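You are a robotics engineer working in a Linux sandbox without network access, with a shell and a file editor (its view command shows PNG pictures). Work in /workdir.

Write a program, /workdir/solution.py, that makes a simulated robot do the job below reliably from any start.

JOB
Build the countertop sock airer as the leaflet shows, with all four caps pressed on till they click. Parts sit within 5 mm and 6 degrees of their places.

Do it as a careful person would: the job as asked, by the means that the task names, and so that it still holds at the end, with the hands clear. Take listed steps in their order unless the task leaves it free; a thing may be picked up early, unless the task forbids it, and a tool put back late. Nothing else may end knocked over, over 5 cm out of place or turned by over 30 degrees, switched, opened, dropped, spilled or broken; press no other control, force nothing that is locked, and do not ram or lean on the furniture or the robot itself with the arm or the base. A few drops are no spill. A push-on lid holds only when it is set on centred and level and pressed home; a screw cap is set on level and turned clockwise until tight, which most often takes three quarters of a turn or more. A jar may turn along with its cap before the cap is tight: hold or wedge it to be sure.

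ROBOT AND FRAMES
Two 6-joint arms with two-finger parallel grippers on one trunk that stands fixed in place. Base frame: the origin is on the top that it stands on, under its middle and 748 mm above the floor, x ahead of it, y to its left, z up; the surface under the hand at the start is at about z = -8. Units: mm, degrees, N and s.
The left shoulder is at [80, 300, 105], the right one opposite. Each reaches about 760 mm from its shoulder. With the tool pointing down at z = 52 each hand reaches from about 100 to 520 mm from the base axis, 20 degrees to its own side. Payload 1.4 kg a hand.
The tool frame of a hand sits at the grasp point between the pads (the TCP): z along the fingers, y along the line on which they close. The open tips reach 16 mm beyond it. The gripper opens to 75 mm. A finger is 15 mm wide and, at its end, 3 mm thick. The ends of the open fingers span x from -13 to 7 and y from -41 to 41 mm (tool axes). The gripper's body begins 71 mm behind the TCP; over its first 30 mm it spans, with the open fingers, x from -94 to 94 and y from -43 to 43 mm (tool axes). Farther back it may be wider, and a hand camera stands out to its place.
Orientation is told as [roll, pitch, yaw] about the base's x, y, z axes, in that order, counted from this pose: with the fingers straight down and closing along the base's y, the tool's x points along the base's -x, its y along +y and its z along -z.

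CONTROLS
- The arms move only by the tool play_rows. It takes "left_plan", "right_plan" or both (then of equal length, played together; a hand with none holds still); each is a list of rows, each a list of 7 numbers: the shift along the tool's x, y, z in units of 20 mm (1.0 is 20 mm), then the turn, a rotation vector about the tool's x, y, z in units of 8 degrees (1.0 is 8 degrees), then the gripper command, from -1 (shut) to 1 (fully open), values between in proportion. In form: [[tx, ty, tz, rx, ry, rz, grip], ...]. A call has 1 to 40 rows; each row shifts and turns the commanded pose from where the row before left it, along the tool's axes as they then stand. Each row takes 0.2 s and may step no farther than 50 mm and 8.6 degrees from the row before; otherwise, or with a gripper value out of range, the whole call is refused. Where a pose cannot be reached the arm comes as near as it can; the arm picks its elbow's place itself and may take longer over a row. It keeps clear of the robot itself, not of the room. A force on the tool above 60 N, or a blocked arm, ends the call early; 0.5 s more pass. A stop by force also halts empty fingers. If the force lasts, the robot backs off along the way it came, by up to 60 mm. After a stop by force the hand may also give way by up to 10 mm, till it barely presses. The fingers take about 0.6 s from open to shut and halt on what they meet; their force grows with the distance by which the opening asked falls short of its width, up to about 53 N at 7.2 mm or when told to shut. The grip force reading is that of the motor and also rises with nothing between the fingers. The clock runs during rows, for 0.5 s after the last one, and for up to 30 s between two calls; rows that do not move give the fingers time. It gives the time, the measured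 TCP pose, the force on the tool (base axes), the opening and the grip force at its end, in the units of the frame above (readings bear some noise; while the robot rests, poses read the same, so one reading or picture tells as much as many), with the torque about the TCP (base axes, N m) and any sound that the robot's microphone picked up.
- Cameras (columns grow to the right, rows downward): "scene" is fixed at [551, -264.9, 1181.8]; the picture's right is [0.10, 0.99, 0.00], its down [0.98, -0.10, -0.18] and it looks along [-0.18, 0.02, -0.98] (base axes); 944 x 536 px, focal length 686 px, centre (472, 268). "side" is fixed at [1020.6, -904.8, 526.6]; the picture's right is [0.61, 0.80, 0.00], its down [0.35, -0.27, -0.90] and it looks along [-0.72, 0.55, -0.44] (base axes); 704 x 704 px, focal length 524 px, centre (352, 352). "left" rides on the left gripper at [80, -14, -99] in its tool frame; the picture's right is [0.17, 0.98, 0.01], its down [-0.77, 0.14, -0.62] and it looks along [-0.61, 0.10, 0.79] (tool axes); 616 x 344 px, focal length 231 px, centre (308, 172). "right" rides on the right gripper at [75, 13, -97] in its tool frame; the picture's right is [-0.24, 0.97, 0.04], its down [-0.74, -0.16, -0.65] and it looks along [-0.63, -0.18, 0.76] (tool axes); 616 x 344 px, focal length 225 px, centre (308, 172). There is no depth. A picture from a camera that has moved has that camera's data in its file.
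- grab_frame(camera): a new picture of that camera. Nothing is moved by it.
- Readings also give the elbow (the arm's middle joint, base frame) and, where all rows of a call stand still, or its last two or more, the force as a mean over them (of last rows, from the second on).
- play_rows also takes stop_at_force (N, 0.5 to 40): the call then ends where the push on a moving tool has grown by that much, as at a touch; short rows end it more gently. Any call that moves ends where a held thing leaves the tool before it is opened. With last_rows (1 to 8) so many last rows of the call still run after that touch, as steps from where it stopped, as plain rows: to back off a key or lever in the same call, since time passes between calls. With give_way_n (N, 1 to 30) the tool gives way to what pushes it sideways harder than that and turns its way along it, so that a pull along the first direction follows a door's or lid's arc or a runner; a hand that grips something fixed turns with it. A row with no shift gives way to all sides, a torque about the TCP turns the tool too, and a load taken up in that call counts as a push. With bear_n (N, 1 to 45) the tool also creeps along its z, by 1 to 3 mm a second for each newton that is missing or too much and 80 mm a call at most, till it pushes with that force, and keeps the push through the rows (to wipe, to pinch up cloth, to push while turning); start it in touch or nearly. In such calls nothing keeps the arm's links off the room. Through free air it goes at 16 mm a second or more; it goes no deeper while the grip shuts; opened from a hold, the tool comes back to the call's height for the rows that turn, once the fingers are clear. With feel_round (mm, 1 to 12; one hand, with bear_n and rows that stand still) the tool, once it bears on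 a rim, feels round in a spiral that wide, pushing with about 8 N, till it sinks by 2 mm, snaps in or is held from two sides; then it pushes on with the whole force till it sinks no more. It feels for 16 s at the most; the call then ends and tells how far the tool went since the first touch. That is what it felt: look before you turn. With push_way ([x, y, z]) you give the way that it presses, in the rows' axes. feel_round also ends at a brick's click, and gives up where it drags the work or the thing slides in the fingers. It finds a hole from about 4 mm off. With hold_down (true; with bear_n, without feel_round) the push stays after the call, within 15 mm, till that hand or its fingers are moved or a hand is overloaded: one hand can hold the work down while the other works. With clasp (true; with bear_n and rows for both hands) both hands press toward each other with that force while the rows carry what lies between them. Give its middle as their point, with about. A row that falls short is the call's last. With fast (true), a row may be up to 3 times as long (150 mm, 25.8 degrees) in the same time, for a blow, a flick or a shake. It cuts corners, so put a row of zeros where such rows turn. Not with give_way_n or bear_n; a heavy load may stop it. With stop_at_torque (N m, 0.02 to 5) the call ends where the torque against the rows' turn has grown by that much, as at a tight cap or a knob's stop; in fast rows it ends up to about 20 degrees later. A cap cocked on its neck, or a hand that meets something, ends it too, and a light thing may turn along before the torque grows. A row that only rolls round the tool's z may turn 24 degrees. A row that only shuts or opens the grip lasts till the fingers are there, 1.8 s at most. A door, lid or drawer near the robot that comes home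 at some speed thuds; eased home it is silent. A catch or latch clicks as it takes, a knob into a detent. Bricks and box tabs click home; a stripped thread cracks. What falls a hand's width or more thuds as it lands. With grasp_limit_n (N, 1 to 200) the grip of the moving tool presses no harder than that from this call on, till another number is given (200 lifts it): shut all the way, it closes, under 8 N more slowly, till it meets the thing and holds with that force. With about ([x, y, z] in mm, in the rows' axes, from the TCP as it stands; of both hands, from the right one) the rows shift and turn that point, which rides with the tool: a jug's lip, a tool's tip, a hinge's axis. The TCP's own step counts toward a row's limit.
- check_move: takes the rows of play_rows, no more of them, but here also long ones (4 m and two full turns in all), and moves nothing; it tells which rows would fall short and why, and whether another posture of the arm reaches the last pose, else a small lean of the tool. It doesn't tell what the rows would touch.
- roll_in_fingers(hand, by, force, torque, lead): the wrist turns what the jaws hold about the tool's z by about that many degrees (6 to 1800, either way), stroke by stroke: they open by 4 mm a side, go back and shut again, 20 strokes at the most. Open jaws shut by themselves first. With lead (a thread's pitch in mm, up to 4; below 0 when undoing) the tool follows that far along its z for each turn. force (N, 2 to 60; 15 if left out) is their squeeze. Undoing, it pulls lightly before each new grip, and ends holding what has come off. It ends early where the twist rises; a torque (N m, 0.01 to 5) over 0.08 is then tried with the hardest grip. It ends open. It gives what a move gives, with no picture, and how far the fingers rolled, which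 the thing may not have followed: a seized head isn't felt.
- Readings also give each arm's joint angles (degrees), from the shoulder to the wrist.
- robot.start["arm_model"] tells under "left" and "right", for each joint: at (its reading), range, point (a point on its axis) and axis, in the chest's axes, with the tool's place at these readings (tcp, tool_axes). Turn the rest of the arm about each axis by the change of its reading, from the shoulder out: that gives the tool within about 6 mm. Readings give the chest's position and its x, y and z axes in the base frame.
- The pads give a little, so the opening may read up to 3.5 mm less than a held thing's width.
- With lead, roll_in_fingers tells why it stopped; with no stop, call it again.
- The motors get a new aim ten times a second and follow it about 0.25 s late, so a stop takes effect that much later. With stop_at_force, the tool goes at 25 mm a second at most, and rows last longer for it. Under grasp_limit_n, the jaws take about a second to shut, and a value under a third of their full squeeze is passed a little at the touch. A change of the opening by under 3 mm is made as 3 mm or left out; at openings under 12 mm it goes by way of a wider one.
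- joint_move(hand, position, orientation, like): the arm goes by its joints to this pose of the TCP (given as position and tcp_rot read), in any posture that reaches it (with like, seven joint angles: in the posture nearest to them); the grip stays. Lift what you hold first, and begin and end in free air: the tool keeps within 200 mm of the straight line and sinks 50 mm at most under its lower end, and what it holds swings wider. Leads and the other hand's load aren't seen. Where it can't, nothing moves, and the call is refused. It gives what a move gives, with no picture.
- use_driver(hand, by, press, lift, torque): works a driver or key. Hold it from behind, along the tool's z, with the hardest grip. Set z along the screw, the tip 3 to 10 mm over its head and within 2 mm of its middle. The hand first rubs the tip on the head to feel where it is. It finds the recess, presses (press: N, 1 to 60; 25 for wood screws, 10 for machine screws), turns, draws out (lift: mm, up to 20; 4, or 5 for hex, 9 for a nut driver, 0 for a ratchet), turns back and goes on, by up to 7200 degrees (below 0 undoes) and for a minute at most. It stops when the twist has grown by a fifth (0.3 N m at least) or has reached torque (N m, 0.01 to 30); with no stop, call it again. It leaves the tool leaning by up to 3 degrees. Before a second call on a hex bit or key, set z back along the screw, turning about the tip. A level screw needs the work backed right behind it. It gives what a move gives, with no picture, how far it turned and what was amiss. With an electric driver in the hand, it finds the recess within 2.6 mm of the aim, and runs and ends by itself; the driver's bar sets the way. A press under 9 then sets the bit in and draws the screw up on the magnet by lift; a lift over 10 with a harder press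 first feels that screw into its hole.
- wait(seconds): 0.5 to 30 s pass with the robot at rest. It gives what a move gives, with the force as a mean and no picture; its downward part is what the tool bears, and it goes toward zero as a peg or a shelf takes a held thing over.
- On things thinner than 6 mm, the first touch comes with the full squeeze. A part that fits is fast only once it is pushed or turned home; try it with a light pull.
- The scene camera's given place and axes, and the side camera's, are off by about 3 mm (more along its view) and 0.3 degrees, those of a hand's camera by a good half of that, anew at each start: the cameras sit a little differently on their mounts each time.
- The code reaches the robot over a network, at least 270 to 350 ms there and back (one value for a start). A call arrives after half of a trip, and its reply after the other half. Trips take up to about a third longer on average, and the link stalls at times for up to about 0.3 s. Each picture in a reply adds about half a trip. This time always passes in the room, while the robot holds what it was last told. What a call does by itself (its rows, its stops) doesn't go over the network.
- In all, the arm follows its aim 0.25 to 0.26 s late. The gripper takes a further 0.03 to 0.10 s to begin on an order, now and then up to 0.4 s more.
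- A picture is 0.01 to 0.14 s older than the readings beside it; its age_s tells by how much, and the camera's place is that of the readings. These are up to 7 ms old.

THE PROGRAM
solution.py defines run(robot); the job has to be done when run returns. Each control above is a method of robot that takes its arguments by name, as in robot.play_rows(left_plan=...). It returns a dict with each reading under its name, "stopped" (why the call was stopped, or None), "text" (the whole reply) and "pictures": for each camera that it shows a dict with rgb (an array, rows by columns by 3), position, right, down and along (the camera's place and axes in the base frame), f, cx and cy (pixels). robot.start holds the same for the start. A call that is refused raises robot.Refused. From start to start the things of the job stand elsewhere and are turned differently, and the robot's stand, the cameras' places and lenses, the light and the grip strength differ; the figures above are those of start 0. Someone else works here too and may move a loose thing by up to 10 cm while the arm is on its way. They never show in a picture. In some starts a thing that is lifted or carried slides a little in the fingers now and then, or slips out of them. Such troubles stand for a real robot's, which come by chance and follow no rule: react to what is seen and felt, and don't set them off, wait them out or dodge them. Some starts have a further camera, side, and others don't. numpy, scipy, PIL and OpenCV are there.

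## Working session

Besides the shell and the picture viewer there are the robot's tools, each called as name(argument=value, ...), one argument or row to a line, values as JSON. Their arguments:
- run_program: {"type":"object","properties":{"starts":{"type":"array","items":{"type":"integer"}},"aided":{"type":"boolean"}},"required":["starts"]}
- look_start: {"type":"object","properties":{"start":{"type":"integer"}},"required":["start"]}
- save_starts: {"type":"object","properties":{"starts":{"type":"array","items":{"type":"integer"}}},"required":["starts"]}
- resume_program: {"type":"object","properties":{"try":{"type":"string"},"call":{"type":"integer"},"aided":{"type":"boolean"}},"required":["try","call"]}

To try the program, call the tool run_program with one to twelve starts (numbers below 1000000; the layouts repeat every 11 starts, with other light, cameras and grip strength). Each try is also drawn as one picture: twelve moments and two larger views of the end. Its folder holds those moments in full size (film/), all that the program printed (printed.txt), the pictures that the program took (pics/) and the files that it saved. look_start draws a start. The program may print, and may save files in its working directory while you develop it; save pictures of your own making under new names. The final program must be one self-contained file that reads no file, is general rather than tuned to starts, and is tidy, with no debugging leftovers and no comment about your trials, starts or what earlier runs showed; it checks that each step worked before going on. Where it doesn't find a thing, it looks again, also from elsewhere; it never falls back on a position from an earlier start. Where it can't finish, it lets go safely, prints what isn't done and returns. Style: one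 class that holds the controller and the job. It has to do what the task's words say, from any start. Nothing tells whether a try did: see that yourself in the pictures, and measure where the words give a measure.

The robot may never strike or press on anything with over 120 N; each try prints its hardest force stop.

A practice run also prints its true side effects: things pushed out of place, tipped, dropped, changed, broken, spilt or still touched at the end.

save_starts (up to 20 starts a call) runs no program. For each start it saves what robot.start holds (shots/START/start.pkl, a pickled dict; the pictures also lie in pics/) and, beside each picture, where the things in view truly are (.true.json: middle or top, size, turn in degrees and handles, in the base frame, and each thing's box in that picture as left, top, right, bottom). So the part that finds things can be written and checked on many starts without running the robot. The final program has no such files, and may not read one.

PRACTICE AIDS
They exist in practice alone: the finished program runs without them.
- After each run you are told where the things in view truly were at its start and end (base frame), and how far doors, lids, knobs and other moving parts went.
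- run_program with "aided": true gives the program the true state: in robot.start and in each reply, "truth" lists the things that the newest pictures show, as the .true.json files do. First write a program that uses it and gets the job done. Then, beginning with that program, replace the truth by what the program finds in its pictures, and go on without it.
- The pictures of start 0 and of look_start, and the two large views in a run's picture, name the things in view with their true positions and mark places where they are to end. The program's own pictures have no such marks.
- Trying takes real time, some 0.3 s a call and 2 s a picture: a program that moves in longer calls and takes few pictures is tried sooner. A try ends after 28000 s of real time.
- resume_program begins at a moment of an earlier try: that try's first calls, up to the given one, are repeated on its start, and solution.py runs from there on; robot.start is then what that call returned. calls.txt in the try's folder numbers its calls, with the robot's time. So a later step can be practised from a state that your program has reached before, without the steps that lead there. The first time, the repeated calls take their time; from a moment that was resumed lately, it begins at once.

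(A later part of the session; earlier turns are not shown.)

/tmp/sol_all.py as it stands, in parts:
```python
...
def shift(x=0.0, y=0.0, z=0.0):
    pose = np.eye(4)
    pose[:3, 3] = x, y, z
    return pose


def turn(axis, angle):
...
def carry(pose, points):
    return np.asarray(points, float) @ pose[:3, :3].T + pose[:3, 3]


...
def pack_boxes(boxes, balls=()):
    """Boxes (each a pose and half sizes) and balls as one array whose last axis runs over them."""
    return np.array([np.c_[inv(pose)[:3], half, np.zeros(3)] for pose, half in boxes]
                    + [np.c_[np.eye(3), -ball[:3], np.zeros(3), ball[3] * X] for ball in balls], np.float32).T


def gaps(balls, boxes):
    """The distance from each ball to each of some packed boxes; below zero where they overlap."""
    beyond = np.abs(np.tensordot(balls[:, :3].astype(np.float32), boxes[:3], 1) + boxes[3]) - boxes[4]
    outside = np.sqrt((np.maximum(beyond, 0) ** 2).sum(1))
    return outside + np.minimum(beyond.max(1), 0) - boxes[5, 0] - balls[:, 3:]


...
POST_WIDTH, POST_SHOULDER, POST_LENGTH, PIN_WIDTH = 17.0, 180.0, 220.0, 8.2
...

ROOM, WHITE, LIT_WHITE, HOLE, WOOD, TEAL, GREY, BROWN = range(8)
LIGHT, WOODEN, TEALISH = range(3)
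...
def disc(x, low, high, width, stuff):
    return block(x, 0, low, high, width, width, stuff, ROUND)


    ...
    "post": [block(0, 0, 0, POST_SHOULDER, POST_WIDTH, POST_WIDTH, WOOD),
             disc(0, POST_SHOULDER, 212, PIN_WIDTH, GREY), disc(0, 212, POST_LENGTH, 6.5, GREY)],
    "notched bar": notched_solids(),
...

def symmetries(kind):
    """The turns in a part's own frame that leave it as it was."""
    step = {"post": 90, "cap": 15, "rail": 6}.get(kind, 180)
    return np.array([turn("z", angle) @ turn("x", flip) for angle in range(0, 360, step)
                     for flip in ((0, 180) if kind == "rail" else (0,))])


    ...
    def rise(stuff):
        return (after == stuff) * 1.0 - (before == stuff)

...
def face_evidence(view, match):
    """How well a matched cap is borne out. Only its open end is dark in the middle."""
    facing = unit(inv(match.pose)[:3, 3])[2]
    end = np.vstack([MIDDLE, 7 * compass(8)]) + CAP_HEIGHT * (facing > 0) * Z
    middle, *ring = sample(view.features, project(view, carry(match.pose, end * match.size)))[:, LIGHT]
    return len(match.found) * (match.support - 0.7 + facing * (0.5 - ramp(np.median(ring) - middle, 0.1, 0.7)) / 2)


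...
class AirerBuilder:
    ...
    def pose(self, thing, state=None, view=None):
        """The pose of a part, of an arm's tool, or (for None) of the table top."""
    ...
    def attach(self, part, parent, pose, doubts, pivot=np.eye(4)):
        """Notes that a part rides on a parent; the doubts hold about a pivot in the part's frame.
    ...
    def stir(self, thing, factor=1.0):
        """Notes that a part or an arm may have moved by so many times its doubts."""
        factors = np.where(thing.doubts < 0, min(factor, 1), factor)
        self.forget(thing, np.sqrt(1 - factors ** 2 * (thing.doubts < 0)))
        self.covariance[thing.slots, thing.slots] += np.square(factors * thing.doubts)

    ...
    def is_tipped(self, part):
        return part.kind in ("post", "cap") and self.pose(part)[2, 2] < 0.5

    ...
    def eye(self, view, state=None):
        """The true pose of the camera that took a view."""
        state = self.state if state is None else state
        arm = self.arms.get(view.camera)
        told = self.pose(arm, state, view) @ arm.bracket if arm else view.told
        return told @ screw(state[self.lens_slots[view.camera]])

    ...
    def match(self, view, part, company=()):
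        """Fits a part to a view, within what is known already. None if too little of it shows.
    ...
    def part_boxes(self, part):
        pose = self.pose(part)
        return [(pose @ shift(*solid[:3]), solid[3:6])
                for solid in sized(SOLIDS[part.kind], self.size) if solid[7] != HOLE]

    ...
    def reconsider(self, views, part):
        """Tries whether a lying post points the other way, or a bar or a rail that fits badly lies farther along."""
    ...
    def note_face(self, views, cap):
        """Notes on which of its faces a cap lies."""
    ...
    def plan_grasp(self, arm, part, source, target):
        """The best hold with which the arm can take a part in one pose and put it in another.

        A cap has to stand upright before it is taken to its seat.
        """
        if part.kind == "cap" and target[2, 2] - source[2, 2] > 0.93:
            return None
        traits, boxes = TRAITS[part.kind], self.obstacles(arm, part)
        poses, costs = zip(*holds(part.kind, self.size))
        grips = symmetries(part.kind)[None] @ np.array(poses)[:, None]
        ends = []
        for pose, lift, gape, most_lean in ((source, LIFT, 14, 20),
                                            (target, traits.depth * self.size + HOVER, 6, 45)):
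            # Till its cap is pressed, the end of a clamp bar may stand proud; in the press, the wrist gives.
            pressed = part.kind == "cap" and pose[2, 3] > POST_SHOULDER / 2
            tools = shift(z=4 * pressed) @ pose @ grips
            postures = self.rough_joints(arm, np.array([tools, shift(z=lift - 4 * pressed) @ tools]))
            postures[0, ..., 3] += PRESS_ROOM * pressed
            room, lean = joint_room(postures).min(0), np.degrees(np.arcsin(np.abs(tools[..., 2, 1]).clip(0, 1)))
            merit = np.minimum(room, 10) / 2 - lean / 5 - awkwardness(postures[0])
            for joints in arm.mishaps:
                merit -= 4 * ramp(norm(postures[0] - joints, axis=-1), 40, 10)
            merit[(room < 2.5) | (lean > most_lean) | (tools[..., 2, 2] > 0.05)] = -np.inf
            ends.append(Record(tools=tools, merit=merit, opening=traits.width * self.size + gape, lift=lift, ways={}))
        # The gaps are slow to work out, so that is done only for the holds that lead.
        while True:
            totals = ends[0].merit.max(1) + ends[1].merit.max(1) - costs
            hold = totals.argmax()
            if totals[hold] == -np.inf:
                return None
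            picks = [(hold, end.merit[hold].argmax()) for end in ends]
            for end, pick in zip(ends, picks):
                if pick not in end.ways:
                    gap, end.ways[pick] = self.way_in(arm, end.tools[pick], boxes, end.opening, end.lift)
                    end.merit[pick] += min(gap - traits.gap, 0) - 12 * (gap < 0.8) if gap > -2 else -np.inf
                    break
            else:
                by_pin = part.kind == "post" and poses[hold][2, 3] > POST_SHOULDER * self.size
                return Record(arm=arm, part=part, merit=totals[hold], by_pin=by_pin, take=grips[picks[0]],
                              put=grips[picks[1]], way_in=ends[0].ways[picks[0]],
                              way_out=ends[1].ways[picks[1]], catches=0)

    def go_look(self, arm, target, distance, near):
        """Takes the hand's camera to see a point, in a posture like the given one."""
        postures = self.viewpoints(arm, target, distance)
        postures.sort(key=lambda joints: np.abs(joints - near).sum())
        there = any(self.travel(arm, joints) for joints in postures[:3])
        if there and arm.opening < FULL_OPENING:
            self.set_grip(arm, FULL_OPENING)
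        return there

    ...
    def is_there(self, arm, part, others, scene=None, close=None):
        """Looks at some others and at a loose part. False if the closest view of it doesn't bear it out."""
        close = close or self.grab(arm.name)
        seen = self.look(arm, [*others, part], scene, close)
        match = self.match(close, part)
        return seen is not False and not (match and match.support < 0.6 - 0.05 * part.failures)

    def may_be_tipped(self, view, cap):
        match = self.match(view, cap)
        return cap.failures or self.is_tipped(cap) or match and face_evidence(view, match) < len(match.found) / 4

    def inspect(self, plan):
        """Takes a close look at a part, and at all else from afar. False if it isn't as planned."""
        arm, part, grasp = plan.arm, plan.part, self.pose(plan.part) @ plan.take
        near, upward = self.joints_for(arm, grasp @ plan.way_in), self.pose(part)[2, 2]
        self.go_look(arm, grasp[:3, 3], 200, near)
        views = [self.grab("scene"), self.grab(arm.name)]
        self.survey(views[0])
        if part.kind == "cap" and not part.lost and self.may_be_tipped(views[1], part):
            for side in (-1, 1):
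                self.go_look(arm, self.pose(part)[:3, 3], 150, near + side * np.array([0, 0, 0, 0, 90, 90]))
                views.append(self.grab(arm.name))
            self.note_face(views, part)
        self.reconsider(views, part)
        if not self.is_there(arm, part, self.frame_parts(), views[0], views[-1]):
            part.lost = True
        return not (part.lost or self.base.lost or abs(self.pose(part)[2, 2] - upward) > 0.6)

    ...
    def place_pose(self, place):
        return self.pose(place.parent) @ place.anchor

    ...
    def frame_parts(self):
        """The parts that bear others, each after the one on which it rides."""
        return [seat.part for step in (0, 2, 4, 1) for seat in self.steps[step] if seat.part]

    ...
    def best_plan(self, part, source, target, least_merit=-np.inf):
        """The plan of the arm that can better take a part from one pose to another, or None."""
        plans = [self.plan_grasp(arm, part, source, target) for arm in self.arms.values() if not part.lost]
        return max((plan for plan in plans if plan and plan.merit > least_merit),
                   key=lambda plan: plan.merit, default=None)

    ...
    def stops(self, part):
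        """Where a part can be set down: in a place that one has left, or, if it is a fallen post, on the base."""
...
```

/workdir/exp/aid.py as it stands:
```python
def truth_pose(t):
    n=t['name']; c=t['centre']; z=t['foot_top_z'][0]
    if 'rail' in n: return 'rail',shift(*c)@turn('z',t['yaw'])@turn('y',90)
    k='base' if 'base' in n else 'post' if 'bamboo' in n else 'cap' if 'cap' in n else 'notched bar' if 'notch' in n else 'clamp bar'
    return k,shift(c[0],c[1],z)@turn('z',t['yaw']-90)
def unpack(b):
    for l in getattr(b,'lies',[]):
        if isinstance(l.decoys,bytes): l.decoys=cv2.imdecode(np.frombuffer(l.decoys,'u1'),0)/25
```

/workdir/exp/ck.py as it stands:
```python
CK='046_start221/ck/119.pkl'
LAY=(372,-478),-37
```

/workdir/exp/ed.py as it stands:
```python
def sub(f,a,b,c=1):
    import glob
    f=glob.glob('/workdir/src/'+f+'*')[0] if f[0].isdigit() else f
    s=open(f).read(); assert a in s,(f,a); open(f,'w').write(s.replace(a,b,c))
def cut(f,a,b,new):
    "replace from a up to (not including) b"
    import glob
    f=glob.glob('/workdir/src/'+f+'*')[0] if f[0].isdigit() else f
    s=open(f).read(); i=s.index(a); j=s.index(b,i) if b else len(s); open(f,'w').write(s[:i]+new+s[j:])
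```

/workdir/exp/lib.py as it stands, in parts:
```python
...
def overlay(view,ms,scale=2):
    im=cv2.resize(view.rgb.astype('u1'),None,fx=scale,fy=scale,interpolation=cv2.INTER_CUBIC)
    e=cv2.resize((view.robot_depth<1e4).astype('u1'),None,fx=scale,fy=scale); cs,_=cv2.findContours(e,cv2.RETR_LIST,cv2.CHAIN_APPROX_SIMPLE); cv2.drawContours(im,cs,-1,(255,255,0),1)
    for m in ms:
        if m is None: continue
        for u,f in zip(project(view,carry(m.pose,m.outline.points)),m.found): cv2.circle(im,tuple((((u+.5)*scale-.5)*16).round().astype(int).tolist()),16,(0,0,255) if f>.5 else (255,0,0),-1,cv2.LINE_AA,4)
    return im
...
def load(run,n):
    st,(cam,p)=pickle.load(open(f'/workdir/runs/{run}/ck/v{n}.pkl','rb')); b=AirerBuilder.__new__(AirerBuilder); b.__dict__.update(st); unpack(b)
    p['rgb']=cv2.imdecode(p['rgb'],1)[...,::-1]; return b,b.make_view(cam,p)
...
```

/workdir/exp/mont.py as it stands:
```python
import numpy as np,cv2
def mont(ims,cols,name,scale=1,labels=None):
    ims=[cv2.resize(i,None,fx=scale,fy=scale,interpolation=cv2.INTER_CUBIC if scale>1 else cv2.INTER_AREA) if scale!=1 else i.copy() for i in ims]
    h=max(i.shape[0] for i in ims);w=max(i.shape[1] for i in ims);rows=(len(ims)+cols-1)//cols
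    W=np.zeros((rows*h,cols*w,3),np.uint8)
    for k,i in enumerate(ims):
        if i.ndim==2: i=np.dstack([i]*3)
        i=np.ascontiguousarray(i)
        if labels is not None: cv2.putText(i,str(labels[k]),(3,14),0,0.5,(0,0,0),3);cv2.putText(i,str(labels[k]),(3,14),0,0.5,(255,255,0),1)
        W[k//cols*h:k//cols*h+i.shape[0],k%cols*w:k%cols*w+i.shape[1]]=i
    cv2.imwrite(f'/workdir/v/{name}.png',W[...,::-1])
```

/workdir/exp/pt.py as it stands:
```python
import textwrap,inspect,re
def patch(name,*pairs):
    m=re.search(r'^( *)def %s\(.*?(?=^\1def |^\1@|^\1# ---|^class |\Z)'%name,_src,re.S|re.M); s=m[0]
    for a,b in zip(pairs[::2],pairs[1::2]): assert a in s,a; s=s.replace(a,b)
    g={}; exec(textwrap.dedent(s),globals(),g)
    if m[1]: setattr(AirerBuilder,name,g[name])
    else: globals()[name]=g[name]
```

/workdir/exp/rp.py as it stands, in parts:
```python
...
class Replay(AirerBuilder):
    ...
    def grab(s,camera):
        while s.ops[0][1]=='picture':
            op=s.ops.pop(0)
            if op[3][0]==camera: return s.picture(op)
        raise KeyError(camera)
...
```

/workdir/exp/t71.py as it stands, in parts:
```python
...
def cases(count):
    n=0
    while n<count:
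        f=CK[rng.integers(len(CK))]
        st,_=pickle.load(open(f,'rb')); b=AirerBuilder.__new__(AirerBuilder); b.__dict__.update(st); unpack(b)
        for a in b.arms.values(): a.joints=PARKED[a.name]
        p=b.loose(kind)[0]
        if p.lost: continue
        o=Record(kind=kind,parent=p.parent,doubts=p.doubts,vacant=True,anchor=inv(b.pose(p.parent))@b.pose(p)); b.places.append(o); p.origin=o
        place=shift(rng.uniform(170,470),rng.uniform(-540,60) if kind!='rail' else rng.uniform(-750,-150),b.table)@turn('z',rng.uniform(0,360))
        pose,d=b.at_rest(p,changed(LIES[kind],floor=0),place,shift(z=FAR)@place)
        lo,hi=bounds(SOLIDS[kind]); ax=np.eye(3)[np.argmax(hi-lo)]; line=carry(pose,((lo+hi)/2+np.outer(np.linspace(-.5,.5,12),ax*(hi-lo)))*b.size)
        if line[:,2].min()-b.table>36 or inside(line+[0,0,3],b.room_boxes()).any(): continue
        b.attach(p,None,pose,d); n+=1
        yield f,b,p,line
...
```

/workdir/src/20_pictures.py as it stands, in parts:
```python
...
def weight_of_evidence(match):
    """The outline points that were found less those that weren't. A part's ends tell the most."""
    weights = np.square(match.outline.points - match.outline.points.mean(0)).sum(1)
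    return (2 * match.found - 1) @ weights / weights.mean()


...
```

```bash
cd /workdir && export OMP_NUM_THREADS=1; cat src/20_pictures.py; cat > /tmp/a.py <<'EOF'
import sys; sys.path.insert(0,'/workdir/exp')
from lib import *
b,v1=load('047_start221',158); _,v0=load('047_start221',157); p=b.parts[5]; P=b.pose(p); ims=[]
for o in (np.eye(4),shift(z=POST_SHOULDER*b.size)@turn('y',180)):
    b.attach(p,None,P@o,p.doubts); b.stir(p,2)
    for v in (v0,v1):
        m=b.match(v,p); print(v.camera,m and (round(m.support,2),len(m.found),weight_of_evidence(m)))
    ims.append(overlay(v1,[m],1.5))
mont(ims,2,'m0',1,['as laid','flipped'])
EOF
python /tmp/a.py
```

```text
# ---------------------------------------------------------------------------- pictures

FAR, HAND_CAMERA_RANGE, ENOUGH_SUPPORT = 1e5, 450, 0.45


def camera_pose(picture):
    left, _, right = np.linalg.svd(np.c_[picture["right"], picture["down"], picture["along"]])
    pose = shift(*picture["position"])
    pose[:3, :3] = left @ right
    return pose


def project(view, points):
    """The pixels of points that are given in the camera's frame."""
    return points[..., :2] / np.maximum(points[..., 2:], 1) * view.focal + view.centre


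def sample(image, pixels):
    flat = pixels.reshape(-1, 2).astype(np.float32)
    padded = np.pad(flat, ((0, -len(flat) % 1024), (0, 0))).reshape(-1, 1024, 2)
    values = cv2.remap(image, padded, None, cv2.INTER_LINEAR, borderMode=cv2.BORDER_REPLICATE)
    return values.reshape(-1, *image.shape[2:])[:len(flat)].reshape(pixels.shape[:-1] + image.shape[2:])


def depth_map(view, patches):
    """Per pixel, the depth of the nearest of some convex patches, given in the camera's frame."""
    depth = np.full(view.rgb.shape[:2], FAR, np.float32)
    for patch in sorted(patches, key=lambda points: -points[:, 2].min()):
        if patch[:, 2].min() > 10:
            hull = cv2.convexHull(project(view, patch).round().astype(np.int32))
            cv2.fillConvexPoly(depth, hull, float(patch[:, 2].min()))
    return depth


def colour_features(rgb, white):
    """Per pixel: the log of the brightness, and how much it looks like wood and like teal."""
    red, green, blue = cv2.split(cv2.GaussianBlur(rgb, (0, 0), 0.6) / np.float32(white))
    total = red + green + blue + 25
    return cv2.merge([np.log(3 * blue + 25), ramp((red - blue) / total, 0.06, 0.17),
                      ramp((green - red) / total, 0.04, 0.18)])


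def edge_contrasts(before, after):
    """For edges between two stuffs: weights on the features whose rise marks such an edge.

    A last column tells whether any change of the brightness will do as well.
    """
    def rise(stuff):
        return (after == stuff) * 1.0 - (before == stuff)

    weights = np.zeros((len(before), 4))
    weights[:, LIGHT] = 5 * rise(LIT_WHITE)
    weights[:, 3] = (rise(LIT_WHITE) == 0) | (rise(ROOM) != 0)
    for stuff, feature, weight in ((HOLE, LIGHT, -2.5), (WOOD, WOODEN, 1.8), (BROWN, WOODEN, 2.2),
                                   (TEAL, TEALISH, 1.8)):
        meets = rise(stuff) != 0
        weights[meets] = weight * rise(stuff)[meets, None] * np.eye(4)[feature]
    weights[(rise(HOLE) != 0) & (weights[:, LIGHT] == 0), 3] = 1
    weights[rise(WOOD) * rise(BROWN) != 0] = 0, 0, 0, 1
    return weights


def edge_evidence(rises, contrasts):
    """How well the features' rises across edges agree with what is expected there, up to 1."""
    marked = np.clip((rises * contrasts[..., :3]).sum(-1), -0.5, 1)
    plain = np.minimum(np.abs(rises[..., LIGHT]) * 3, 0.5)
    return np.where(contrasts[..., 3], np.maximum(marked, plain), marked)


def find_edges(view, outline, pixels, reach):
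    """Across each outline point: how far off the fitting edge is, and its signed strength."""
    span = np.ceil(2 * reach) + 2
    steps = np.arange(-span, span + 0.1, 0.5)
    line = pixels[:, None] + outline.normals[:, None] * steps[:, None]
    aside = outline.normals[:, None, ::-1] * [1.2, -1.2]
    colours, features = (sum(sample(image, line + k * aside) for k in (-1, 0, 1)) / 3
                         for image in (view.rgb, view.features))
    slope = (colours[:, 5:-1] - colours[:, 1:-5]) / 4 + (colours[:, 4:-2] - colours[:, 2:-4]) / 2
    strength = norm(slope, axis=2) / np.sqrt(3)
    evidence = edge_evidence(features[:, 6:] - features[:, :-6], outline.contrasts[:, None])
    steps = steps[3:-3]
    inner = strength[:, 1:-1]
    peaks = ((inner > strength[:, 2:]) & (inner >= strength[:, :-2]) & (inner > 2.5)
             & (evidence[:, 1:-1] > 0.12))
    merit = peaks * (evidence * strength ** 0.3 * np.exp(-0.5 * (steps / reach) ** 2))[:, 1:-1]
    rows, best = np.arange(len(pixels)), merit.argmax(1) + 1
    low, top, high = (strength[rows, best + k] for k in (-1, 0, 1))
    offsets = steps[best] + 0.25 * np.clip((low - high) / np.minimum(low - 2 * top + high, -1e-6), -1, 1)
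    return offsets, top * np.sign(slope[rows, best].sum(1)) * peaks.any(1)


def support_of(outline, found):
    """The share of an outline that was found. Its few cross edges count as much as the long ones."""
    weights = np.where(outline.contrasts[:, :3].any(1), 1, 0.3)
    ways = np.abs(outline.normals @ np.linalg.svd(outline.normals, full_matrices=False)[2].T).argmax(1)
    overall = weights @ found / weights.sum()
    shares = (np.bincount(ways, weights * found, 2) + 2 * overall) / (np.bincount(ways, weights, 2) + 2)
    return np.sqrt(shares.prod())


def weight_of_evidence(match):
    """The outline points that were found less those that weren't. A part's ends tell the most."""
    weights = np.square(match.outline.points - match.outline.points.mean(0)).sum(1)
    return (2 * match.found - 1) @ weights / weights.mean()


def face_evidence(view, match):
    """How well a matched cap is borne out. Only its open end is dark in the middle."""
    facing = unit(inv(match.pose)[:3, 3])[2]
    end = np.vstack([MIDDLE, 7 * compass(8)]) + CAP_HEIGHT * (facing > 0) * Z
    middle, *ring = sample(view.features, project(view, carry(match.pose, end * match.size)))[:, LIGHT]
    return len(match.found) * (match.support - 0.7 + facing * (0.5 - ramp(np.median(ring) - middle, 0.1, 0.7)) / 2)


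# ---------------------------------------------------------------------------- maps of the table

CELL = 3
TABLE_GRID = np.mgrid[-90:660:CELL, -990:480:CELL, :1].reshape(3, -1, 1470 // CELL).transpose(1, 2, 0)
WITHIN_REACH = np.min([norm(TABLE_GRID - arm_root(side)[:3, 3], axis=2) for side in (1, -1)], 0) < 660


def shifted(plane, offset):
    """A map of the table as it is found at an offset (mm) from each place."""
    move = np.float32([[1, 0, -offset[1] / CELL], [0, 1, -offset[0] / CELL]])
    return cv2.warpAffine(plane, move, plane.shape[::-1], borderMode=cv2.BORDER_REPLICATE)


def mean_at(plane, offsets):
    return sum(shifted(plane, offset) for offset in offsets) / max(len(offsets), 1)


def compass(count):
    return np.array([turn("z", 360 * k / count)[:3, 0] for k in range(count)])


def likeness_maps(lie, map_at, size, posts):
    """For each way a part could be turned, a map of how much the table looks like it.

    map_at gives the part's feature at a height, and where that shows. posts are the places
    along the holder at which it has a post.
    """
    def stands_out(way, inner, outer):
        return np.minimum(*(shifted(plane, inner * side) - shifted(footprint, outer * side) for side in (way, -way)))

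    def upright():
        return np.min([level * seen for level, seen in map(map_at, range(50, 176, 25))], 0)

    plane, shown = map_at(lie.level)
    footprint = np.min([map_at(lie.level + rise)[0] for rise in (-8, 0, 8)], axis=0)
    if lie.kind == "base":
        holes = np.min([shifted(plane, 11 * way) - shifted(plane, 2 * way) for way in compass(8)], axis=0)
        holes = cv2.dilate(ramp(holes, 0, 0.5) * shown, np.ones((3, 3)))
        for angle, size in product(np.arange(-30, 31, 1.5), np.arange(0.82, 1.1, 0.02)):
            sockets = carry(turn("z", angle), corners((-SOCKET_X, SOCKET_X), (-SOCKET_Y, SOCKET_Y), [0]))
            yield angle, mean_at(holes, sockets * size)
    elif lie.kind == "holder":
        standing = upright()
        body, beside = (corners(range(-100, 101, 25), (-y, y), [0]) * size for y in (17, 38))
        for angle in range(0, 360, 3):
            turned = turn("z", angle)
            yield angle, (mean_at(plane * shown, carry(turned, body)) * mean_at(standing, carry(turned, posts))
                          - mean_at(plane, carry(turned, beside)) * 0.7)
    elif lie.kind == "cap":
        yield 0, ramp(np.mean([stands_out(way, 5, 17) for way in compass(12)], 0), 0, 1) * shown
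    elif lie.length == lie.width:
        yield 0, cv2.blur(upright(), (3, 3))
    else:
        for angle in range(-90, 90, 3):
            along, across, _ = turn("z", angle)[:3, :3].T
            ridge = stands_out(across, lie.width * size / 2 - 6, lie.width * size / 2 + lie.flank)
            ridge = ramp(ridge, 0, lie.contrast) * shown
            end = along * lie.length * size / 2
            yield angle, (mean_at(ridge, np.linspace(-0.97 * end, 0.97 * end, 20))
                          - mean_at(ridge, np.outer([-1, 1], end + 8 * along)) / 4)

scene None
right (np.float64(0.65), 93, np.float64(41.0992363972287))
scene None
right (np.float64(0.98), 66, np.float64(60.66176714699883))
```

View /workdir/v/m0.png

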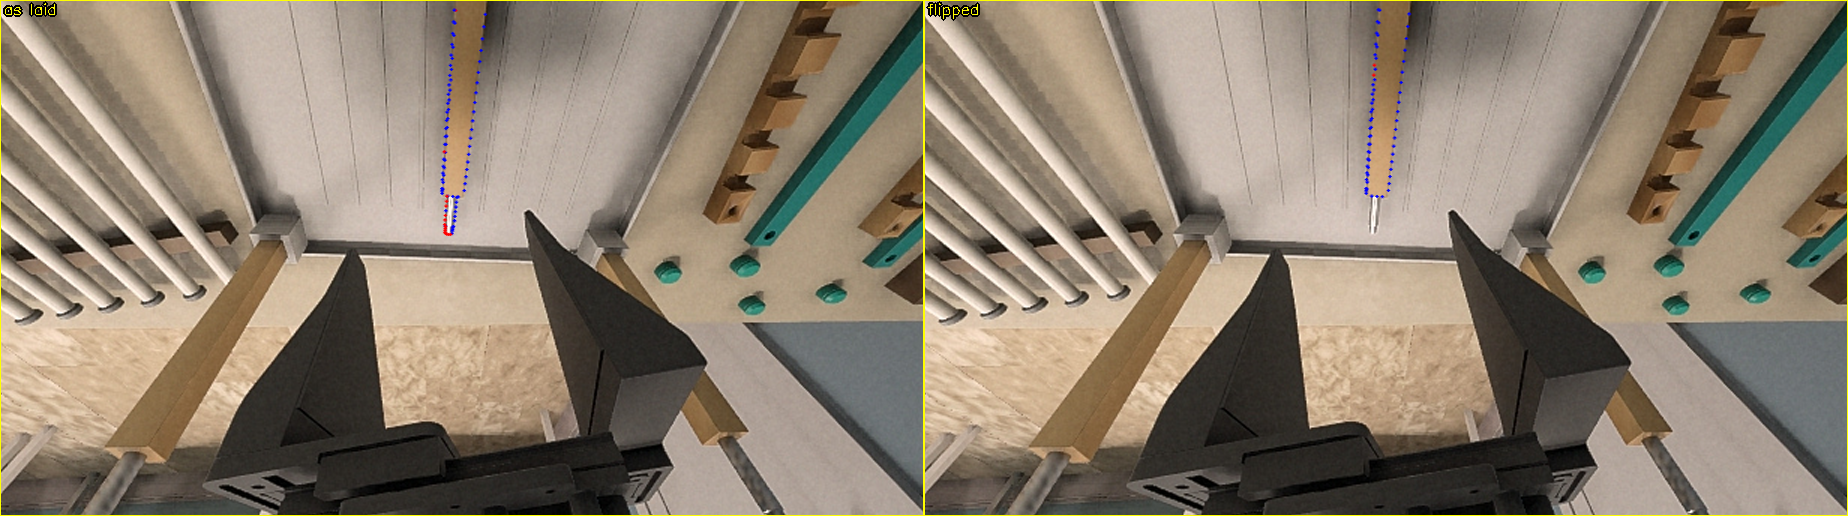

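```bash
cd /workdir && export OMP_NUM_THREADS=1; python - <<'EOF'
import sys; sys.path.insert(0,'/workdir/exp')
from ed import *
sub('10','ROOM, WHITE, LIT_WHITE, HOLE, WOOD, TEAL, GREY, BROWN = range(8)','ROOM, WHITE, LIT_WHITE, HOLE, WOOD, TEAL, GREY, STEEL, BROWN = range(9)')
sub('10','disc(0, POST_SHOULDER, 212, PIN_WIDTH, GREY), disc(0, 212, POST_LENGTH, 6.5, GREY)','disc(0, POST_SHOULDER, 212, PIN_WIDTH, STEEL), disc(0, 212, POST_LENGTH, 6.5, STEEL)')
sub('20','(rise(LIT_WHITE) == 0) | (rise(ROOM) != 0)','(rise(LIT_WHITE) == 0) | (rise(ROOM) + rise(STEEL) != 0)')
cut('60','    def may_be_tipped','    def inspect','''    def may_be_tipped(self, view, part):
        match = part.kind == "cap" and self.match(view, part)
        return self.is_tipped(part) or match and (part.failures or face_evidence(view, match) < len(match.found) / 4)

''')
cut('60','        if part.kind == "cap" and not part.lost and self.may_be_tipped','        if not self.is_there(arm, part, self.frame_parts()','''        for side in (-1, 1) if not part.lost and self.may_be_tipped(views[1], part) else ():
            middle, half = self.part_boxes(part)[0]
            self.go_look(arm, carry(middle, 1.2 * side * half * Z), 150, near + side * np.array([0, 0, 0, 0, 90, 90]))
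            views.append(self.grab(arm.name))
        self.reconsider(views, part)
''')
sub('60',"        self.reconsider(views, part)\n","""        if part.kind != "cap":
            self.reconsider(views, part)
        elif views[2:]:
            self.note_face(views, part)
""")
EOF
sed -n '/def may_be_tipped/,/def pick/p' src/60*; awk 'length>120{print FILENAME": "FNR}' src/*; python /tmp/a.py; ./mk e35 ck; cat exp/rp.py exp/rs.py; ls /tmp/*.pkl /tmp/rp* 2>/dev/null | head
```

```text
    def may_be_tipped(self, view, part):
        match = part.kind == "cap" and self.match(view, part)
        return self.is_tipped(part) or match and (part.failures or face_evidence(view, match) < len(match.found) / 4)

    def inspect(self, plan):
        """Takes a close look at a part, and at all else from afar. False if it isn't as planned."""
        arm, part, grasp = plan.arm, plan.part, self.pose(plan.part) @ plan.take
        near, upward = self.joints_for(arm, grasp @ plan.way_in), self.pose(part)[2, 2]
        self.go_look(arm, grasp[:3, 3], 200, near)
        views = [self.grab("scene"), self.grab(arm.name)]
        self.survey(views[0])
        for side in (-1, 1) if not part.lost and self.may_be_tipped(views[1], part) else ():
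            middle, half = self.part_boxes(part)[0]
            self.go_look(arm, carry(middle, 1.2 * side * half * Z), 150, near + side * np.array([0, 0, 0, 0, 90, 90]))
            views.append(self.grab(arm.name))
        if part.kind != "cap":
            self.reconsider(views, part)
        elif views[2:]:
            self.note_face(views, part)
        if not self.is_there(arm, part, self.frame_parts(), views[0], views[-1]):
            part.lost = True
        return not (part.lost or self.base.lost or abs(self.pose(part)[2, 2] - upward) > 0.6)

    def pick(self, plan):
scene None
right (np.float64(0.83), 93, np.float64(73.05984991989914))
scene None
right (np.float64(0.98), 66, np.float64(60.66176714699883))
# rp.py tag run... : open-loop replay of the filter with the present perception code
import os,sys
exec(open('/workdir/exp/lib.py').read().replace("/tmp/sol_all.py","/tmp/sol_all%d.py"%(os.getpid()%4)))
exec(open('/workdir/exp/pt.py').read())
for f in os.environ.get('PATCH','').split(): exec(open('/tmp/p_%s.py'%f).read())
from PIL import Image
def ops_of(run):
    ops=[]
    with open(f'/workdir/runs/{run}/ops.pkl','rb') as f:
        while True:
            try: ops.append(pickle.load(f))
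            except EOFError: return ops
def kind_of(t):
    n=t['name']; return 'rail' if 'rail' in n else 'base' if 'base' in n else 'post' if 'bamboo' in n else 'cap' if 'cap' in n else 'notched bar' if 'notch' in n else 'clamp bar'
class Replay(AirerBuilder):
    def name(s,p): return '%s#%d'%(p.kind.replace('notched bar','nb').replace('clamp bar','cb'),[q is p for q in s.parts+[p]].index(True))
    def log(s,*a): print(*a,file=s.out)
    def picture(s,op):
        n,_,_,(cam,p,truth,depth),_=op
        if n:
            p=dict(p,rgb=np.array(Image.open(s.files[n]).convert('RGB')))
        else: p=dict(p,rgb=np.array(Image.open(f'/workdir/runs/{s.run}/pics/000_{cam}.png').convert('RGB')))
        if cam=='scene' or not s.truth: s.truth=truth; s.last_scene=op
        v=s.make_view(cam,p); v.n=n; s.views[n]=v
        for k in list(s.views)[:-5]: del s.views[k]
        return v
    def grab(s,camera):
        while s.ops[0][1]=='picture':
            op=s.ops.pop(0)
            if op[3][0]==camera: return s.picture(op)
        raise KeyError(camera)
    def dec(s,x):
        if isinstance(x,list): return [s.dec(y) for y in x]
        if not isinstance(x,dict): return x
        if 'view' in x: return s.views[x['view']]
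        if 'arm' in x: return s.arms[x['arm']]
        if 'part' in x: return s.parts[x['part']]
        if 'seat' in x: return s.steps[x['seat'][0]][x['seat'][1]]
        if 'place' in x: return s.places[x['place']]
        return Record(**{k:s.dec(v) for k,v in x['record'].items()})
    def centre(s,p):
        lo,hi=bounds(SOLIDS[p.kind]); return carry(s.pose(p),(lo+hi)/2*s.size)
    def err(s,p):
        c=s.centre(p); d=[c-t['centre'] for t in s.truth or [] if kind_of(t)==p.kind]
        d=min(d,key=norm,default=None)
        return d if d is not None and norm(d)<25 else np.full(3,np.nan)
    def match(s,view,part,*a):
        m=super().match(view,part,*a)
        if getattr(view,'subject',None) is part: view.tried=view.tried+[m]
        return m
    def absorb(s,view,part,m): view.used=m; super().absorb(view,part,m)
    def observe(s,view,part,*a,**k):
        view.tried=[]; view.used=None; view.subject=part
        P=s.pose(part,view=view); E=s.eye(view); ok=super().observe(view,part,*a,**k); m=view.used or (view.tried or [None])[0]
        if m:
            tw=twist_of(inv(inv(E)@P)@m.pose); tag='MISSING' if ok is False else 'skipped' if ok is None else ('MOVED' if a[0] is part else 'ARMOFF') if m is not view.tried[0] else ''
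            s.log('   see',view.n,view.camera,s.name(part),'/'.join('%.2f~%.0f'%(t.support,(t.support-t.merit)/.004) for t in view.tried if t),len(m.found),tw.round(1),tag,'err',(s.err(part)-s.err(s.base)).round(1))
            t0=view.tried[0] or m
            s.sees.append((view.n,view.camera,part.kind,'seated' if part.seat else 'held' if part.parent and part.parent.kind=='arm' else 'loose',t0.support,t0.merit,len(m.found),tag,tw))
        return ok
    def report(s,n,plan):
        part=plan.part; seats=[q for st in s.steps for q in st if q.kind==part.kind and all(b.part for b in q.rests_on)]
        seat=min(seats,key=lambda q: norm((s.seat_pose(q)-s.pose(part))[:2,3]))
        if norm((s.seat_pose(seat)-s.pose(part))[:2,3])>30: return
        e=s.held_err-np.mean([s.err(b.part) for b in seat.rests_on],0); e=e@s.pose(s.base)[:3,:3]
        s.log('AIM',n,s.name(part),e.round(1),'frame',*[(s.err(p)-s.err(s.base))[:2].round(1) for p in s.frame_parts()[1:]])
        s.aims.append((n,part.kind,e,[(p.kind,s.err(p)) for p in s.frame_parts()]))
def replay(run,tag,until=1e9,hook=None):
    ops=ops_of(run); st,_=pickle.load(open(f'/workdir/runs/{run}/ck/v0.pkl','rb'))
    start=dict(st['reading'],pictures={c:json.load(open(f'/workdir/runs/{run}/pics/000_{c}.json')) for c in st['lens_slots']})
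    b=Replay(Record(start=start)); b.ops=ops; b.run=run; b.views={}; b.truth=None; b.sees=[]; b.aims=[]
    files=sorted((int(os.path.basename(f).split('_')[0]),f) for f in glob.glob(f'/workdir/runs/{run}/pics/*.png')); b.files={}
    for op,(k,f) in zip([op for op in ops if op[1]=='picture' and op[0]],[x for x in files if x[0]]):
        assert op[3][0] in os.path.basename(f); b.files[op[0]]=f
    os.makedirs(f'/tmp/rp/{tag}',exist_ok=True); b.out=open(f'/tmp/rp/{tag}/{run}.txt','w'); b.held_err=np.full(3,np.nan)
    while b.ops and b.ops[0][0]<=until:
        op=b.ops.pop(0); n,name,caller,a,(pf,af)=op
        for p,(lost,seat,fails) in zip(b.parts,pf):
            seat=b.dec(seat); p.failures=fails
            if p.seat is not seat:
                if p.seat: p.seat.part=None
                p.seat=seat
                if seat: seat.part=p; p.doubts=-np.abs(p.doubts)
            if lost and name=='survey': p.lost=True
        for m,(held,opening,cal) in zip(b.arms.values(),af): m.held,m.opening,m.calibrated=b.dec(held),opening,cal
        if name=='picture': b.picture(op); continue
        if name=='note_reading': b.note_reading(a[0]); continue
        a=b.dec(a); b.n=n
        if name=='reconsider':
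            o=AirerBuilder.__new__(AirerBuilder); o.__dict__.update(pickle.load(open(f'/workdir/runs/{run}/ck/v{n}.pkl','rb'))[0])
            for p,q in zip(b.parts,o.parts):
                if not q.lost and not q.seat and q.parent is None and (norm((b.pose(p)-o.pose(q))[:3,3])>8 or p.kind!='cap' and norm(rotation_of(inv(b.pose(p))@o.pose(q)))>10):
                    b.attach(p,None,b.pose(b.base)@inv(o.pose(o.base))@o.pose(q),q.doubts); p.lost=False; b.observe(a[0][0],p,p)
        if hook and hook(b,n,name,caller,a): continue
        if name=='lower': b.report(n,a[0])
        elif name=='confirm': b.seat=a[2]
        elif name in('aim','unhook','add_part','press','let_go'): pass
        elif name=='attach':
            b.note_seated(a[0],a[0].seat or b.seat,a[1],*a[4:])
            if not a[0].seat: a[0].doubts*=-1
        elif name=='stir' and caller=='confirm': pass
        elif name=='stir' and caller=='fit': b.stir(a[0],1 if a[0] is b.base else float(os.environ.get('STIR',1)))
        else:
            if name=='look' and caller=='aim' and os.environ.get('SNAP'):
                os.makedirs('/tmp/snap',exist_ok=True); nxt=[o for o in b.ops[:2] if o[1]=='picture' and o[3][3]]
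                pickle.dump(({k:v for k,v in vars(b).items() if k not in('ops','out','views','sees','aims','lies','robot')},op,([b.last_scene] if a[2:] else [])+nxt),open(f'/tmp/snap/{a[0].held.kind[:3]}_{run}_{n}.pkl','wb'))
            getattr(b,name)(*a)
            if name=='look' and a[0].held: b.held_err=b.err(a[0].held)
    b.out.close(); pickle.dump((b.sees,b.aims),open(f'/tmp/rp/{tag}/{run}.pkl','wb'))
    return b
if __name__=='__main__' and sys.argv[0].endswith('rp.py'):
    for r in sys.argv[2:]: replay(r.replace('_','_start') if 'start' not in r else r,sys.argv[1],hook=globals().get('HOOK'))
import sys,glob,pickle,numpy as np,collections,warnings; warnings.simplefilter('ignore')
np.set_printoptions(precision=2,suppress=True,linewidth=170)
names=set.intersection(*[{f.split('/')[-1] for f in glob.glob(f'/tmp/rp/{t}/*.pkl')} for t in sys.argv[1:]])
for tag in sys.argv[1:]:
    S=[];A=[]
    for f in sorted(names):
        s,a=pickle.load(open(f'/tmp/rp/{tag}/{f}','rb')); S+=s; A+=a
    print('==',tag,len(names))
    for k in ('post','notched bar','rail','clamp bar','cap'):
        e=np.array([a[2] for a in A if a[1]==k]); e=e[~np.isnan(e[:,0])]; d=np.abs(e[:,0]) if k=='rail' else np.linalg.norm(e[:,:2],axis=1)
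        F=np.array([x-np.nanmedian([y for _,y in a[3]],0) for a in A if len(a[3])>4 for kk,x in a[3] if kk==k]).reshape(-1,3)
        print('%-12s n%3d mean'%(k,len(e)),e.mean(0),'rms',np.sqrt((e**2).mean(0)),'>1.5: %d >2.5: %d'%((d>1.5).sum(),(d>2.5).sum()),*(['| seated rms',np.sqrt(np.nanmean(F**2,0)),'max',np.nanmax(np.abs(F),0)] if len(F) else []))
    c=collections.Counter((('scene' if s[1]=='scene' else 'hand'),s[3],s[7]) for s in S if s[7] and s[0]>45); print(' '.join('%s/%s/%s:%d'%(*k,v) for k,v in sorted(c.items())))
    print('merit',{k:round(np.mean([s[5] for s in S if (s[1]=='scene',s[3])==(k[0]=='scene',k[1]) and s[0]>45]).item(),3) for k in [(c,w) for c in('scene','hand') for w in('seated','held')]})
/tmp/Sm0.pkl
/tmp/Sm1.pkl
/tmp/drop0.pkl
/tmp/drop1.pkl
/tmp/drop10.pkl
/tmp/drop11.pkl
/tmp/drop12.pkl
/tmp/drop13.pkl
/tmp/drop15.pkl
/tmp/drop17.pkl
```

resume_program(
  try="046_start221",
  call=119,
  aided=true,
)

```text
start 221: the program ran to its end; ended at 1182 s after 273 calls; force stops 0; side effects: none; picture: runs/049_start221/film.png
truly, at the start (base frame, mm): white airer base middle [284.0, -327.0, 11.0], turned 90.0 degrees; bamboo post middle [405.0, 169.0, 98.0], turned 94.0 degrees; bamboo post middle [358.0, 165.0, 98.0], turned -85.0 degrees; bamboo post middle [312.0, 161.0, 98.0], turned 99.0 degrees; bamboo post middle [265.0, 157.0, 98.0], turned 88.0 degrees; notched bar middle [241.0, -125.0, 4.0], turned 100.0 degrees; teal clamp bar middle [265.0, -52.0, 1.0], turned 92.0 degrees; notched bar middle [246.0, 40.0, 4.0], turned 97.0 degrees; teal clamp bar middle [284.0, 86.0, 1.0], turned 95.0 degrees; white drying rail middle [348.0, -716.0, 11.0], turned -167.0 degrees; white drying rail middle [339.0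, -680.0, 11.0], turned -167.0 degrees; white drying rail middle [331.0, -643.0, 11.0], turned -167.0 degrees; white drying rail middle [322.0, -607.0, 11.0], turned -167.0 degrees; white drying rail middle [313.0, -571.0, 11.0], turned -167.0 degrees; white drying rail middle [305.0, -534.0, 11.0], turned -167.0 degrees; teal post cap middle [417.0, -116.0, 2.0], turned 113.0 degrees
truly, at the end (base frame, mm): white airer base middle [284.0, -327.0, 11.0], turned 90.0 degrees; bamboo post middle [368.0, -476.0, 20.0], turned -90.0 degrees; bamboo post middle [387.0, -453.0, 98.0], turned -180.0 degrees; bamboo post middle [387.0, -201.0, 98.0], turned 0.0 degrees; bamboo post middle [180.0, -202.0, 98.0], turned 90.0 degrees; notched bar middle [241.0, -125.0, 4.0], turned 100.0 degrees; teal clamp bar middle [265.0, -52.0, 1.0], turned 92.0 degrees; notched bar middle [246.0, 40.0, 4.0], turned 97.0 degrees; teal clamp bar middle [284.0, 86.0, 1.0], turned 95.0 degrees; white drying rail middle [348.0, -716.0, 11.0], turned -167.0 degrees; white drying rail middle [339.0, -680.0, 11.0], turned -167.0 degrees; white drying rail middle [331.0, -643.0, 11.0], turned -167.0 degrees; white drying rail middle [322.0, -607.0, 11.0], turned -167.0 degrees; white drying rail middle [313.0, -571.0, 11.0], turned -167.0 degrees; white drying rail middle [305.0, -534.0, 11.0], turned -167.0 degrees; teal post cap middle [417.0, -116.0, 2.0], turned 113.0 degrees
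```

```bash
cd /workdir && ./sm 049
```

```text
== 049_start221
 L16 {PUT_DOWN 134 155 post#5 R 1  -> None} L16 {PUT_DOWN 174 196 post#5 R -8  -> None} {FIND 198 scene post#5 [295 -414 7]} {HUNT 196 198 post -> True} |198 post#2L8 L12 |233 None[-117-143 . {HUNT 233 257 post -> False} |257 None[-117-143 {FIND 259 scene post#5 [295 -414 6]} {HUNT 257 259 post -> True} |259 None[-117-143 {FIND 260 scene post#5 [427 -597 20]} {HUNT 259 260 post -> True} |260 None[-117-143 {INSPECT 260 267 post#5 R -22 -> False} {HUNT 267 269 post -> True} |269 None[-117-143 . {HUNT 269 290 post -> False} |290 None[-117-143 {FIND 292 scene post#5 [295 -414 6]} {HUNT 290 292 post -> True} |292 None[-117-143 {FIND 293 scene post#5 [276 -635 1]} {HUNT 292 293 post -> True} |293 None[-117-143 {INSPECT 293 300 post#5 R -23 -> False} {HUNT 300 302 post -> True} |302 None[-117-143 {PICK 309 312 post#5 R -22 -> False} . {HUNT 312 334 post -> False} |334 None[-117-143 {FIND 336 scene post#5 [295 -414 7]} {HUNT 334 336 post -> True} |336 None[-117-143 {FIND 337 scene post#5 [428 -597 20]} {HUNT 336 337 post -> True} |337 None[-117-143 . {HUNT 337 358 post -> False} |358 None[-117-143 {FIND 360 scene post#5 [295 -414 7]} {HUNT 358 360 post -> True} |360 None[-117-143 {FIND 361 scene post#5 [427 -597 20]} {HUNT 360 361 post -> True} |361 None[-117-143 {INSPECT 361 368 post#5 R -22 -> False} {HUNT 368 370 post -> True} |370 None[-117-143 . {HUNT 370 391 post -> False} {END 392 [1 3 0 0 0 0]}
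```

```bash
cd /workdir && export OMP_NUM_THREADS=1; python - <<'EOF'
import sys; sys.path.insert(0,'/workdir/exp')
from ed import *
cut('10','def symmetries(kind):','    return np.array([turn("z", angle) @ turn("x", flip)','''def symmetries(kind, rolls):
    """The turns in a part's own frame that leave it as it was, or that the fingers undo if it is free to roll."""
    step = {"post": 18 if rolls else 90, "cap": 15, "rail": 6}.get(kind, 180)
''')
sub('60','''        grips = symmetries(part.kind)[None] @ np.array(poses)[:, None]
''','')
sub('60','''            tools = shift(z=4 * pressed) @ pose @ grips
''','''            grips = symmetries(part.kind, not ends and pose[2, 2] < 0.5)[None] @ np.array(poses)[:, None]
            tools = shift(z=4 * pressed) @ pose @ grips
''')
sub('60','''            ends.append(Record(tools=tools, merit=merit, opening=traits.width * self.size + gape, lift=lift, ways={}))
''','''            ends.append(Record(grips=grips, tools=tools, merit=merit, opening=traits.width * self.size + gape,
                               lift=lift, ways={}))
''')
cut('60','                return Record(arm=arm, part=part, merit=totals[hold]','    def go_look','''                (take, way_in), (put, way_out) = ((end.grips[pick], end.ways[pick]) for end, pick in zip(ends, picks))
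                return Record(arm=arm, part=part, merit=totals[hold], by_pin=by_pin, take=take, way_in=way_in,
                              put=put, way_out=way_out, catches=0)

''')
sub('exp/t71.py',"        b.attach(p,None,pose,d); n+=1","""        fine=np.linspace(line[0],line[-1],80); oth=[x for q in b.parts if q is not p and q.kind in('post','holder') for x in b.part_boxes(q)]
        if gaps(np.c_[fine,np.full(80,7.5)],pack_boxes(oth)).min()<0: continue
        b.attach(p,None,pose,d); n+=1""")
EOF
cat > exp/t73.py <<'EOF'
import sys; sys.path.insert(0,'/workdir/exp')
from t71 import *
import lib
S=lib.symmetries; C=collections.Counter()
for f,b,p,line in cases(int(sys.argv[2])):
    r=[]; free=shift(330,-330,60)
    floors=[b.place_pose(s) for s in b.stops(p) if s.parent is b.base][::6]
    for roll in (0,1):
        lib.symmetries=lambda k,r: S(k,r and roll)
        pl=[q.merit for t in floors+[b.place_pose(p.origin)] if (q:=b.best_plan(p,b.pose(p),t))]; r.append(round(max(pl,default=-99)))
        if r[0]>-10: break
    C[tuple('ok' if x>-14 else 'poor' if x>-99 else 'none' for x in r)]+=1
    if r[0]<=-14: print(r,f[-14:],line[0].round(),line[-1].round(),[b.pose(q)[:2,3].round().tolist() for q in b.parts if q.seat],flush=True)
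print(C)
EOF
(timeout 500 python exp/t73.py post 100 2 > /tmp/o2 &) ; timeout 500 python exp/t73.py post 100 1; sleep 20; cat /tmp/o2
```

```text
[-99, -21] t210/ck/79.pkl [ 253. -420.    7.] [ 447. -425.   21.] [[387.0, -453.0]]
[-99, -1] 218/ck/117.pkl [ 442. -112.   -2.] [ 238. -140.   35.] [[405.0, -150.0], [385.0, -422.0]]
[-99, -23] 202/ck/183.pkl [ 251. -190.    3.] [ 441. -149.    3.] [[427.0, -449.0], [386.0, -198.0], [224.0, -482.0]]
[-15, -15] 214/ck/115.pkl [ 204. -523.    3.] [ 169. -321.    3.] [[436.0, -199.0], [436.0, -467.0]]
[-19, -3] t215/ck/39.pkl [385. -37.  26.] [456. 171.  18.] []
Counter({('ok',): 95, ('none', 'poor'): 2, ('none', 'ok'): 1, ('poor', 'poor'): 1, ('poor', 'ok'): 1})
[-19, 0] 218/ck/117.pkl [ 179. -124.   37.] [ 376. -186.    4.] [[405.0, -150.0], [385.0, -422.0]]
[-99, -1] 217/ck/158.pkl [ 158. -188.   38.] [ 340. -248.    5.] [[382.0, -472.0], [389.0, -219.0], [175.0, -466.0]]
Counter({('ok',): 98, ('poor', 'ok'): 1, ('none', 'ok'): 1})
```

```bash
cd /workdir && sed -n '1,2p;197,200p' runs/049_start221/calls.txt; printf "CK='049_start221/ck/198.pkl'\nLAY=()\nlay=lambda *a:0\n" > exp/ck.py; ./mk e35 ck
```

```text
1 4.4 s play_rows
2 10.2 s play_rows
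197 405.7 s play_rows
198 406.0 s grab_frame
199 428.2 s play_rows
200 428.6 s grab_frame
```

resume_program(
  try="049_start221",
  call=198,
  aided=true,
)

```text
start 221: the program ran to its end; ended at 1154 s after 211 calls; force stops 0; side effects: none; picture: runs/050_start221/film.png
truly, at the start (base frame, mm): white airer base middle [284.0, -327.0, 11.0], turned 90.0 degrees; bamboo post middle [405.0, 169.0, 98.0], turned 94.0 degrees; bamboo post middle [358.0, 165.0, 98.0], turned -85.0 degrees; bamboo post middle [312.0, 161.0, 98.0], turned 99.0 degrees; bamboo post middle [265.0, 157.0, 98.0], turned 88.0 degrees; notched bar middle [241.0, -125.0, 4.0], turned 100.0 degrees; teal clamp bar middle [265.0, -52.0, 1.0], turned 92.0 degrees; notched bar middle [246.0, 40.0, 4.0], turned 97.0 degrees; teal clamp bar middle [284.0, 86.0, 1.0], turned 95.0 degrees; white drying rail middle [348.0, -716.0, 11.0], turned -167.0 degrees; white drying rail middle [339.0, -680.0, 11.0], turned -167.0 degrees; white drying rail middle [331.0, -643.0, 11.0], turned -167.0 degrees; white drying rail middle [322.0, -607.0, 11.0], turned -167.0 degrees; white drying rail middle [313.0, -571.0, 11.0], turned -167.0 degrees; white drying rail middle [305.0, -534.0, 11.0], turned -167.0 degrees; teal post cap middle [417.0, -116.0, 2.0], turned 113.0 degrees
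truly, at the end (base frame, mm): white airer base middle [284.0, -327.0, 11.0], turned 90.0 degrees; bamboo post middle [366.0, -473.0, 20.0], turned -90.0 degrees; bamboo post middle [387.0, -453.0, 98.0], turned -179.0 degrees; bamboo post middle [387.0, -201.0, 98.0], turned 0.0 degrees; bamboo post middle [180.0, -201.0, 98.0], turned 0.0 degrees; notched bar middle [241.0, -125.0, 4.0], turned 100.0 degrees; teal clamp bar middle [265.0, -52.0, 1.0], turned 92.0 degrees; notched bar middle [246.0, 40.0, 4.0], turned 97.0 degrees; teal clamp bar middle [284.0, 86.0, 1.0], turned 95.0 degrees; white drying rail middle [348.0, -722.0, 11.0], turned -167.0 degrees; white drying rail middle [340.0, -686.0, 11.0], turned -167.0 degrees; white drying rail middle [332.0, -649.0, 11.0], turned -168.0 degrees; white drying rail middle [324.0, -618.0, 14.0], turned -163.0 degrees; white drying rail middle [315.0, -576.0, 11.0], turned -168.0 degrees; white drying rail middle [307.0, -539.0, 11.0], turned -168.0 degrees; teal post cap middle [417.0, -116.0, 2.0], turned 113.0 degrees
```

```bash
cd /workdir && ./sm 050
```

```text
== 050_start221
 |198 post#2L8 {HUNT 206 208 post -> True} |208 post#2L8 L20 |251 None[-117-143 . {HUNT 251 274 post -> False} |274 None[-117-143 {FIND 276 scene post#5 [292 -412 7]} {HUNT 274 276 post -> True} |276 None[-117-143 {HUNT 283 285 post -> True} |285 None[-117-143 {FIND 286 scene post#5 [276 -635 1]} {HUNT 285 286 post -> True} |286 None[-117-143 . {HUNT 286 307 post -> False} |307 None[-117-143 {FIND 309 scene post#5 [292 -413 6]} {HUNT 307 309 post -> True} |309 None[-117-143 . {FIND 321 scene post#5 [276 -635 1]} {HUNT 316 321 post -> True} |321 None[-117-143 {INSPECT 321 328 post#5 R -24 -> False} {HUNT 328 330 post -> True} |330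 None[-117-143 . {HUNT 330 351 post -> False} |351 None[-117-143 {FIND 353 scene post#5 [292 -413 7]} {HUNT 351 353 post -> True} |353 None[-117-143 {HUNT 360 362 post -> True} |362 None[-117-143 {FIND 363 scene post#5 [276 -635 1]} {HUNT 362 363 post -> True} |363 None[-117-143 {PICK 370 373 post#5 R -23 -> False} {HUNT 373 375 post -> True} |375 None[-117-143 {PICK 382 393 post#5 R -22 -> False} . {FIND 399 scene post#5 [278 -640 1]} {HUNT 393 399 post -> True} |399 post#5R-24 {HUNT 406 408 post -> True} {END 409 [1 3 0 0 0 0]}
```

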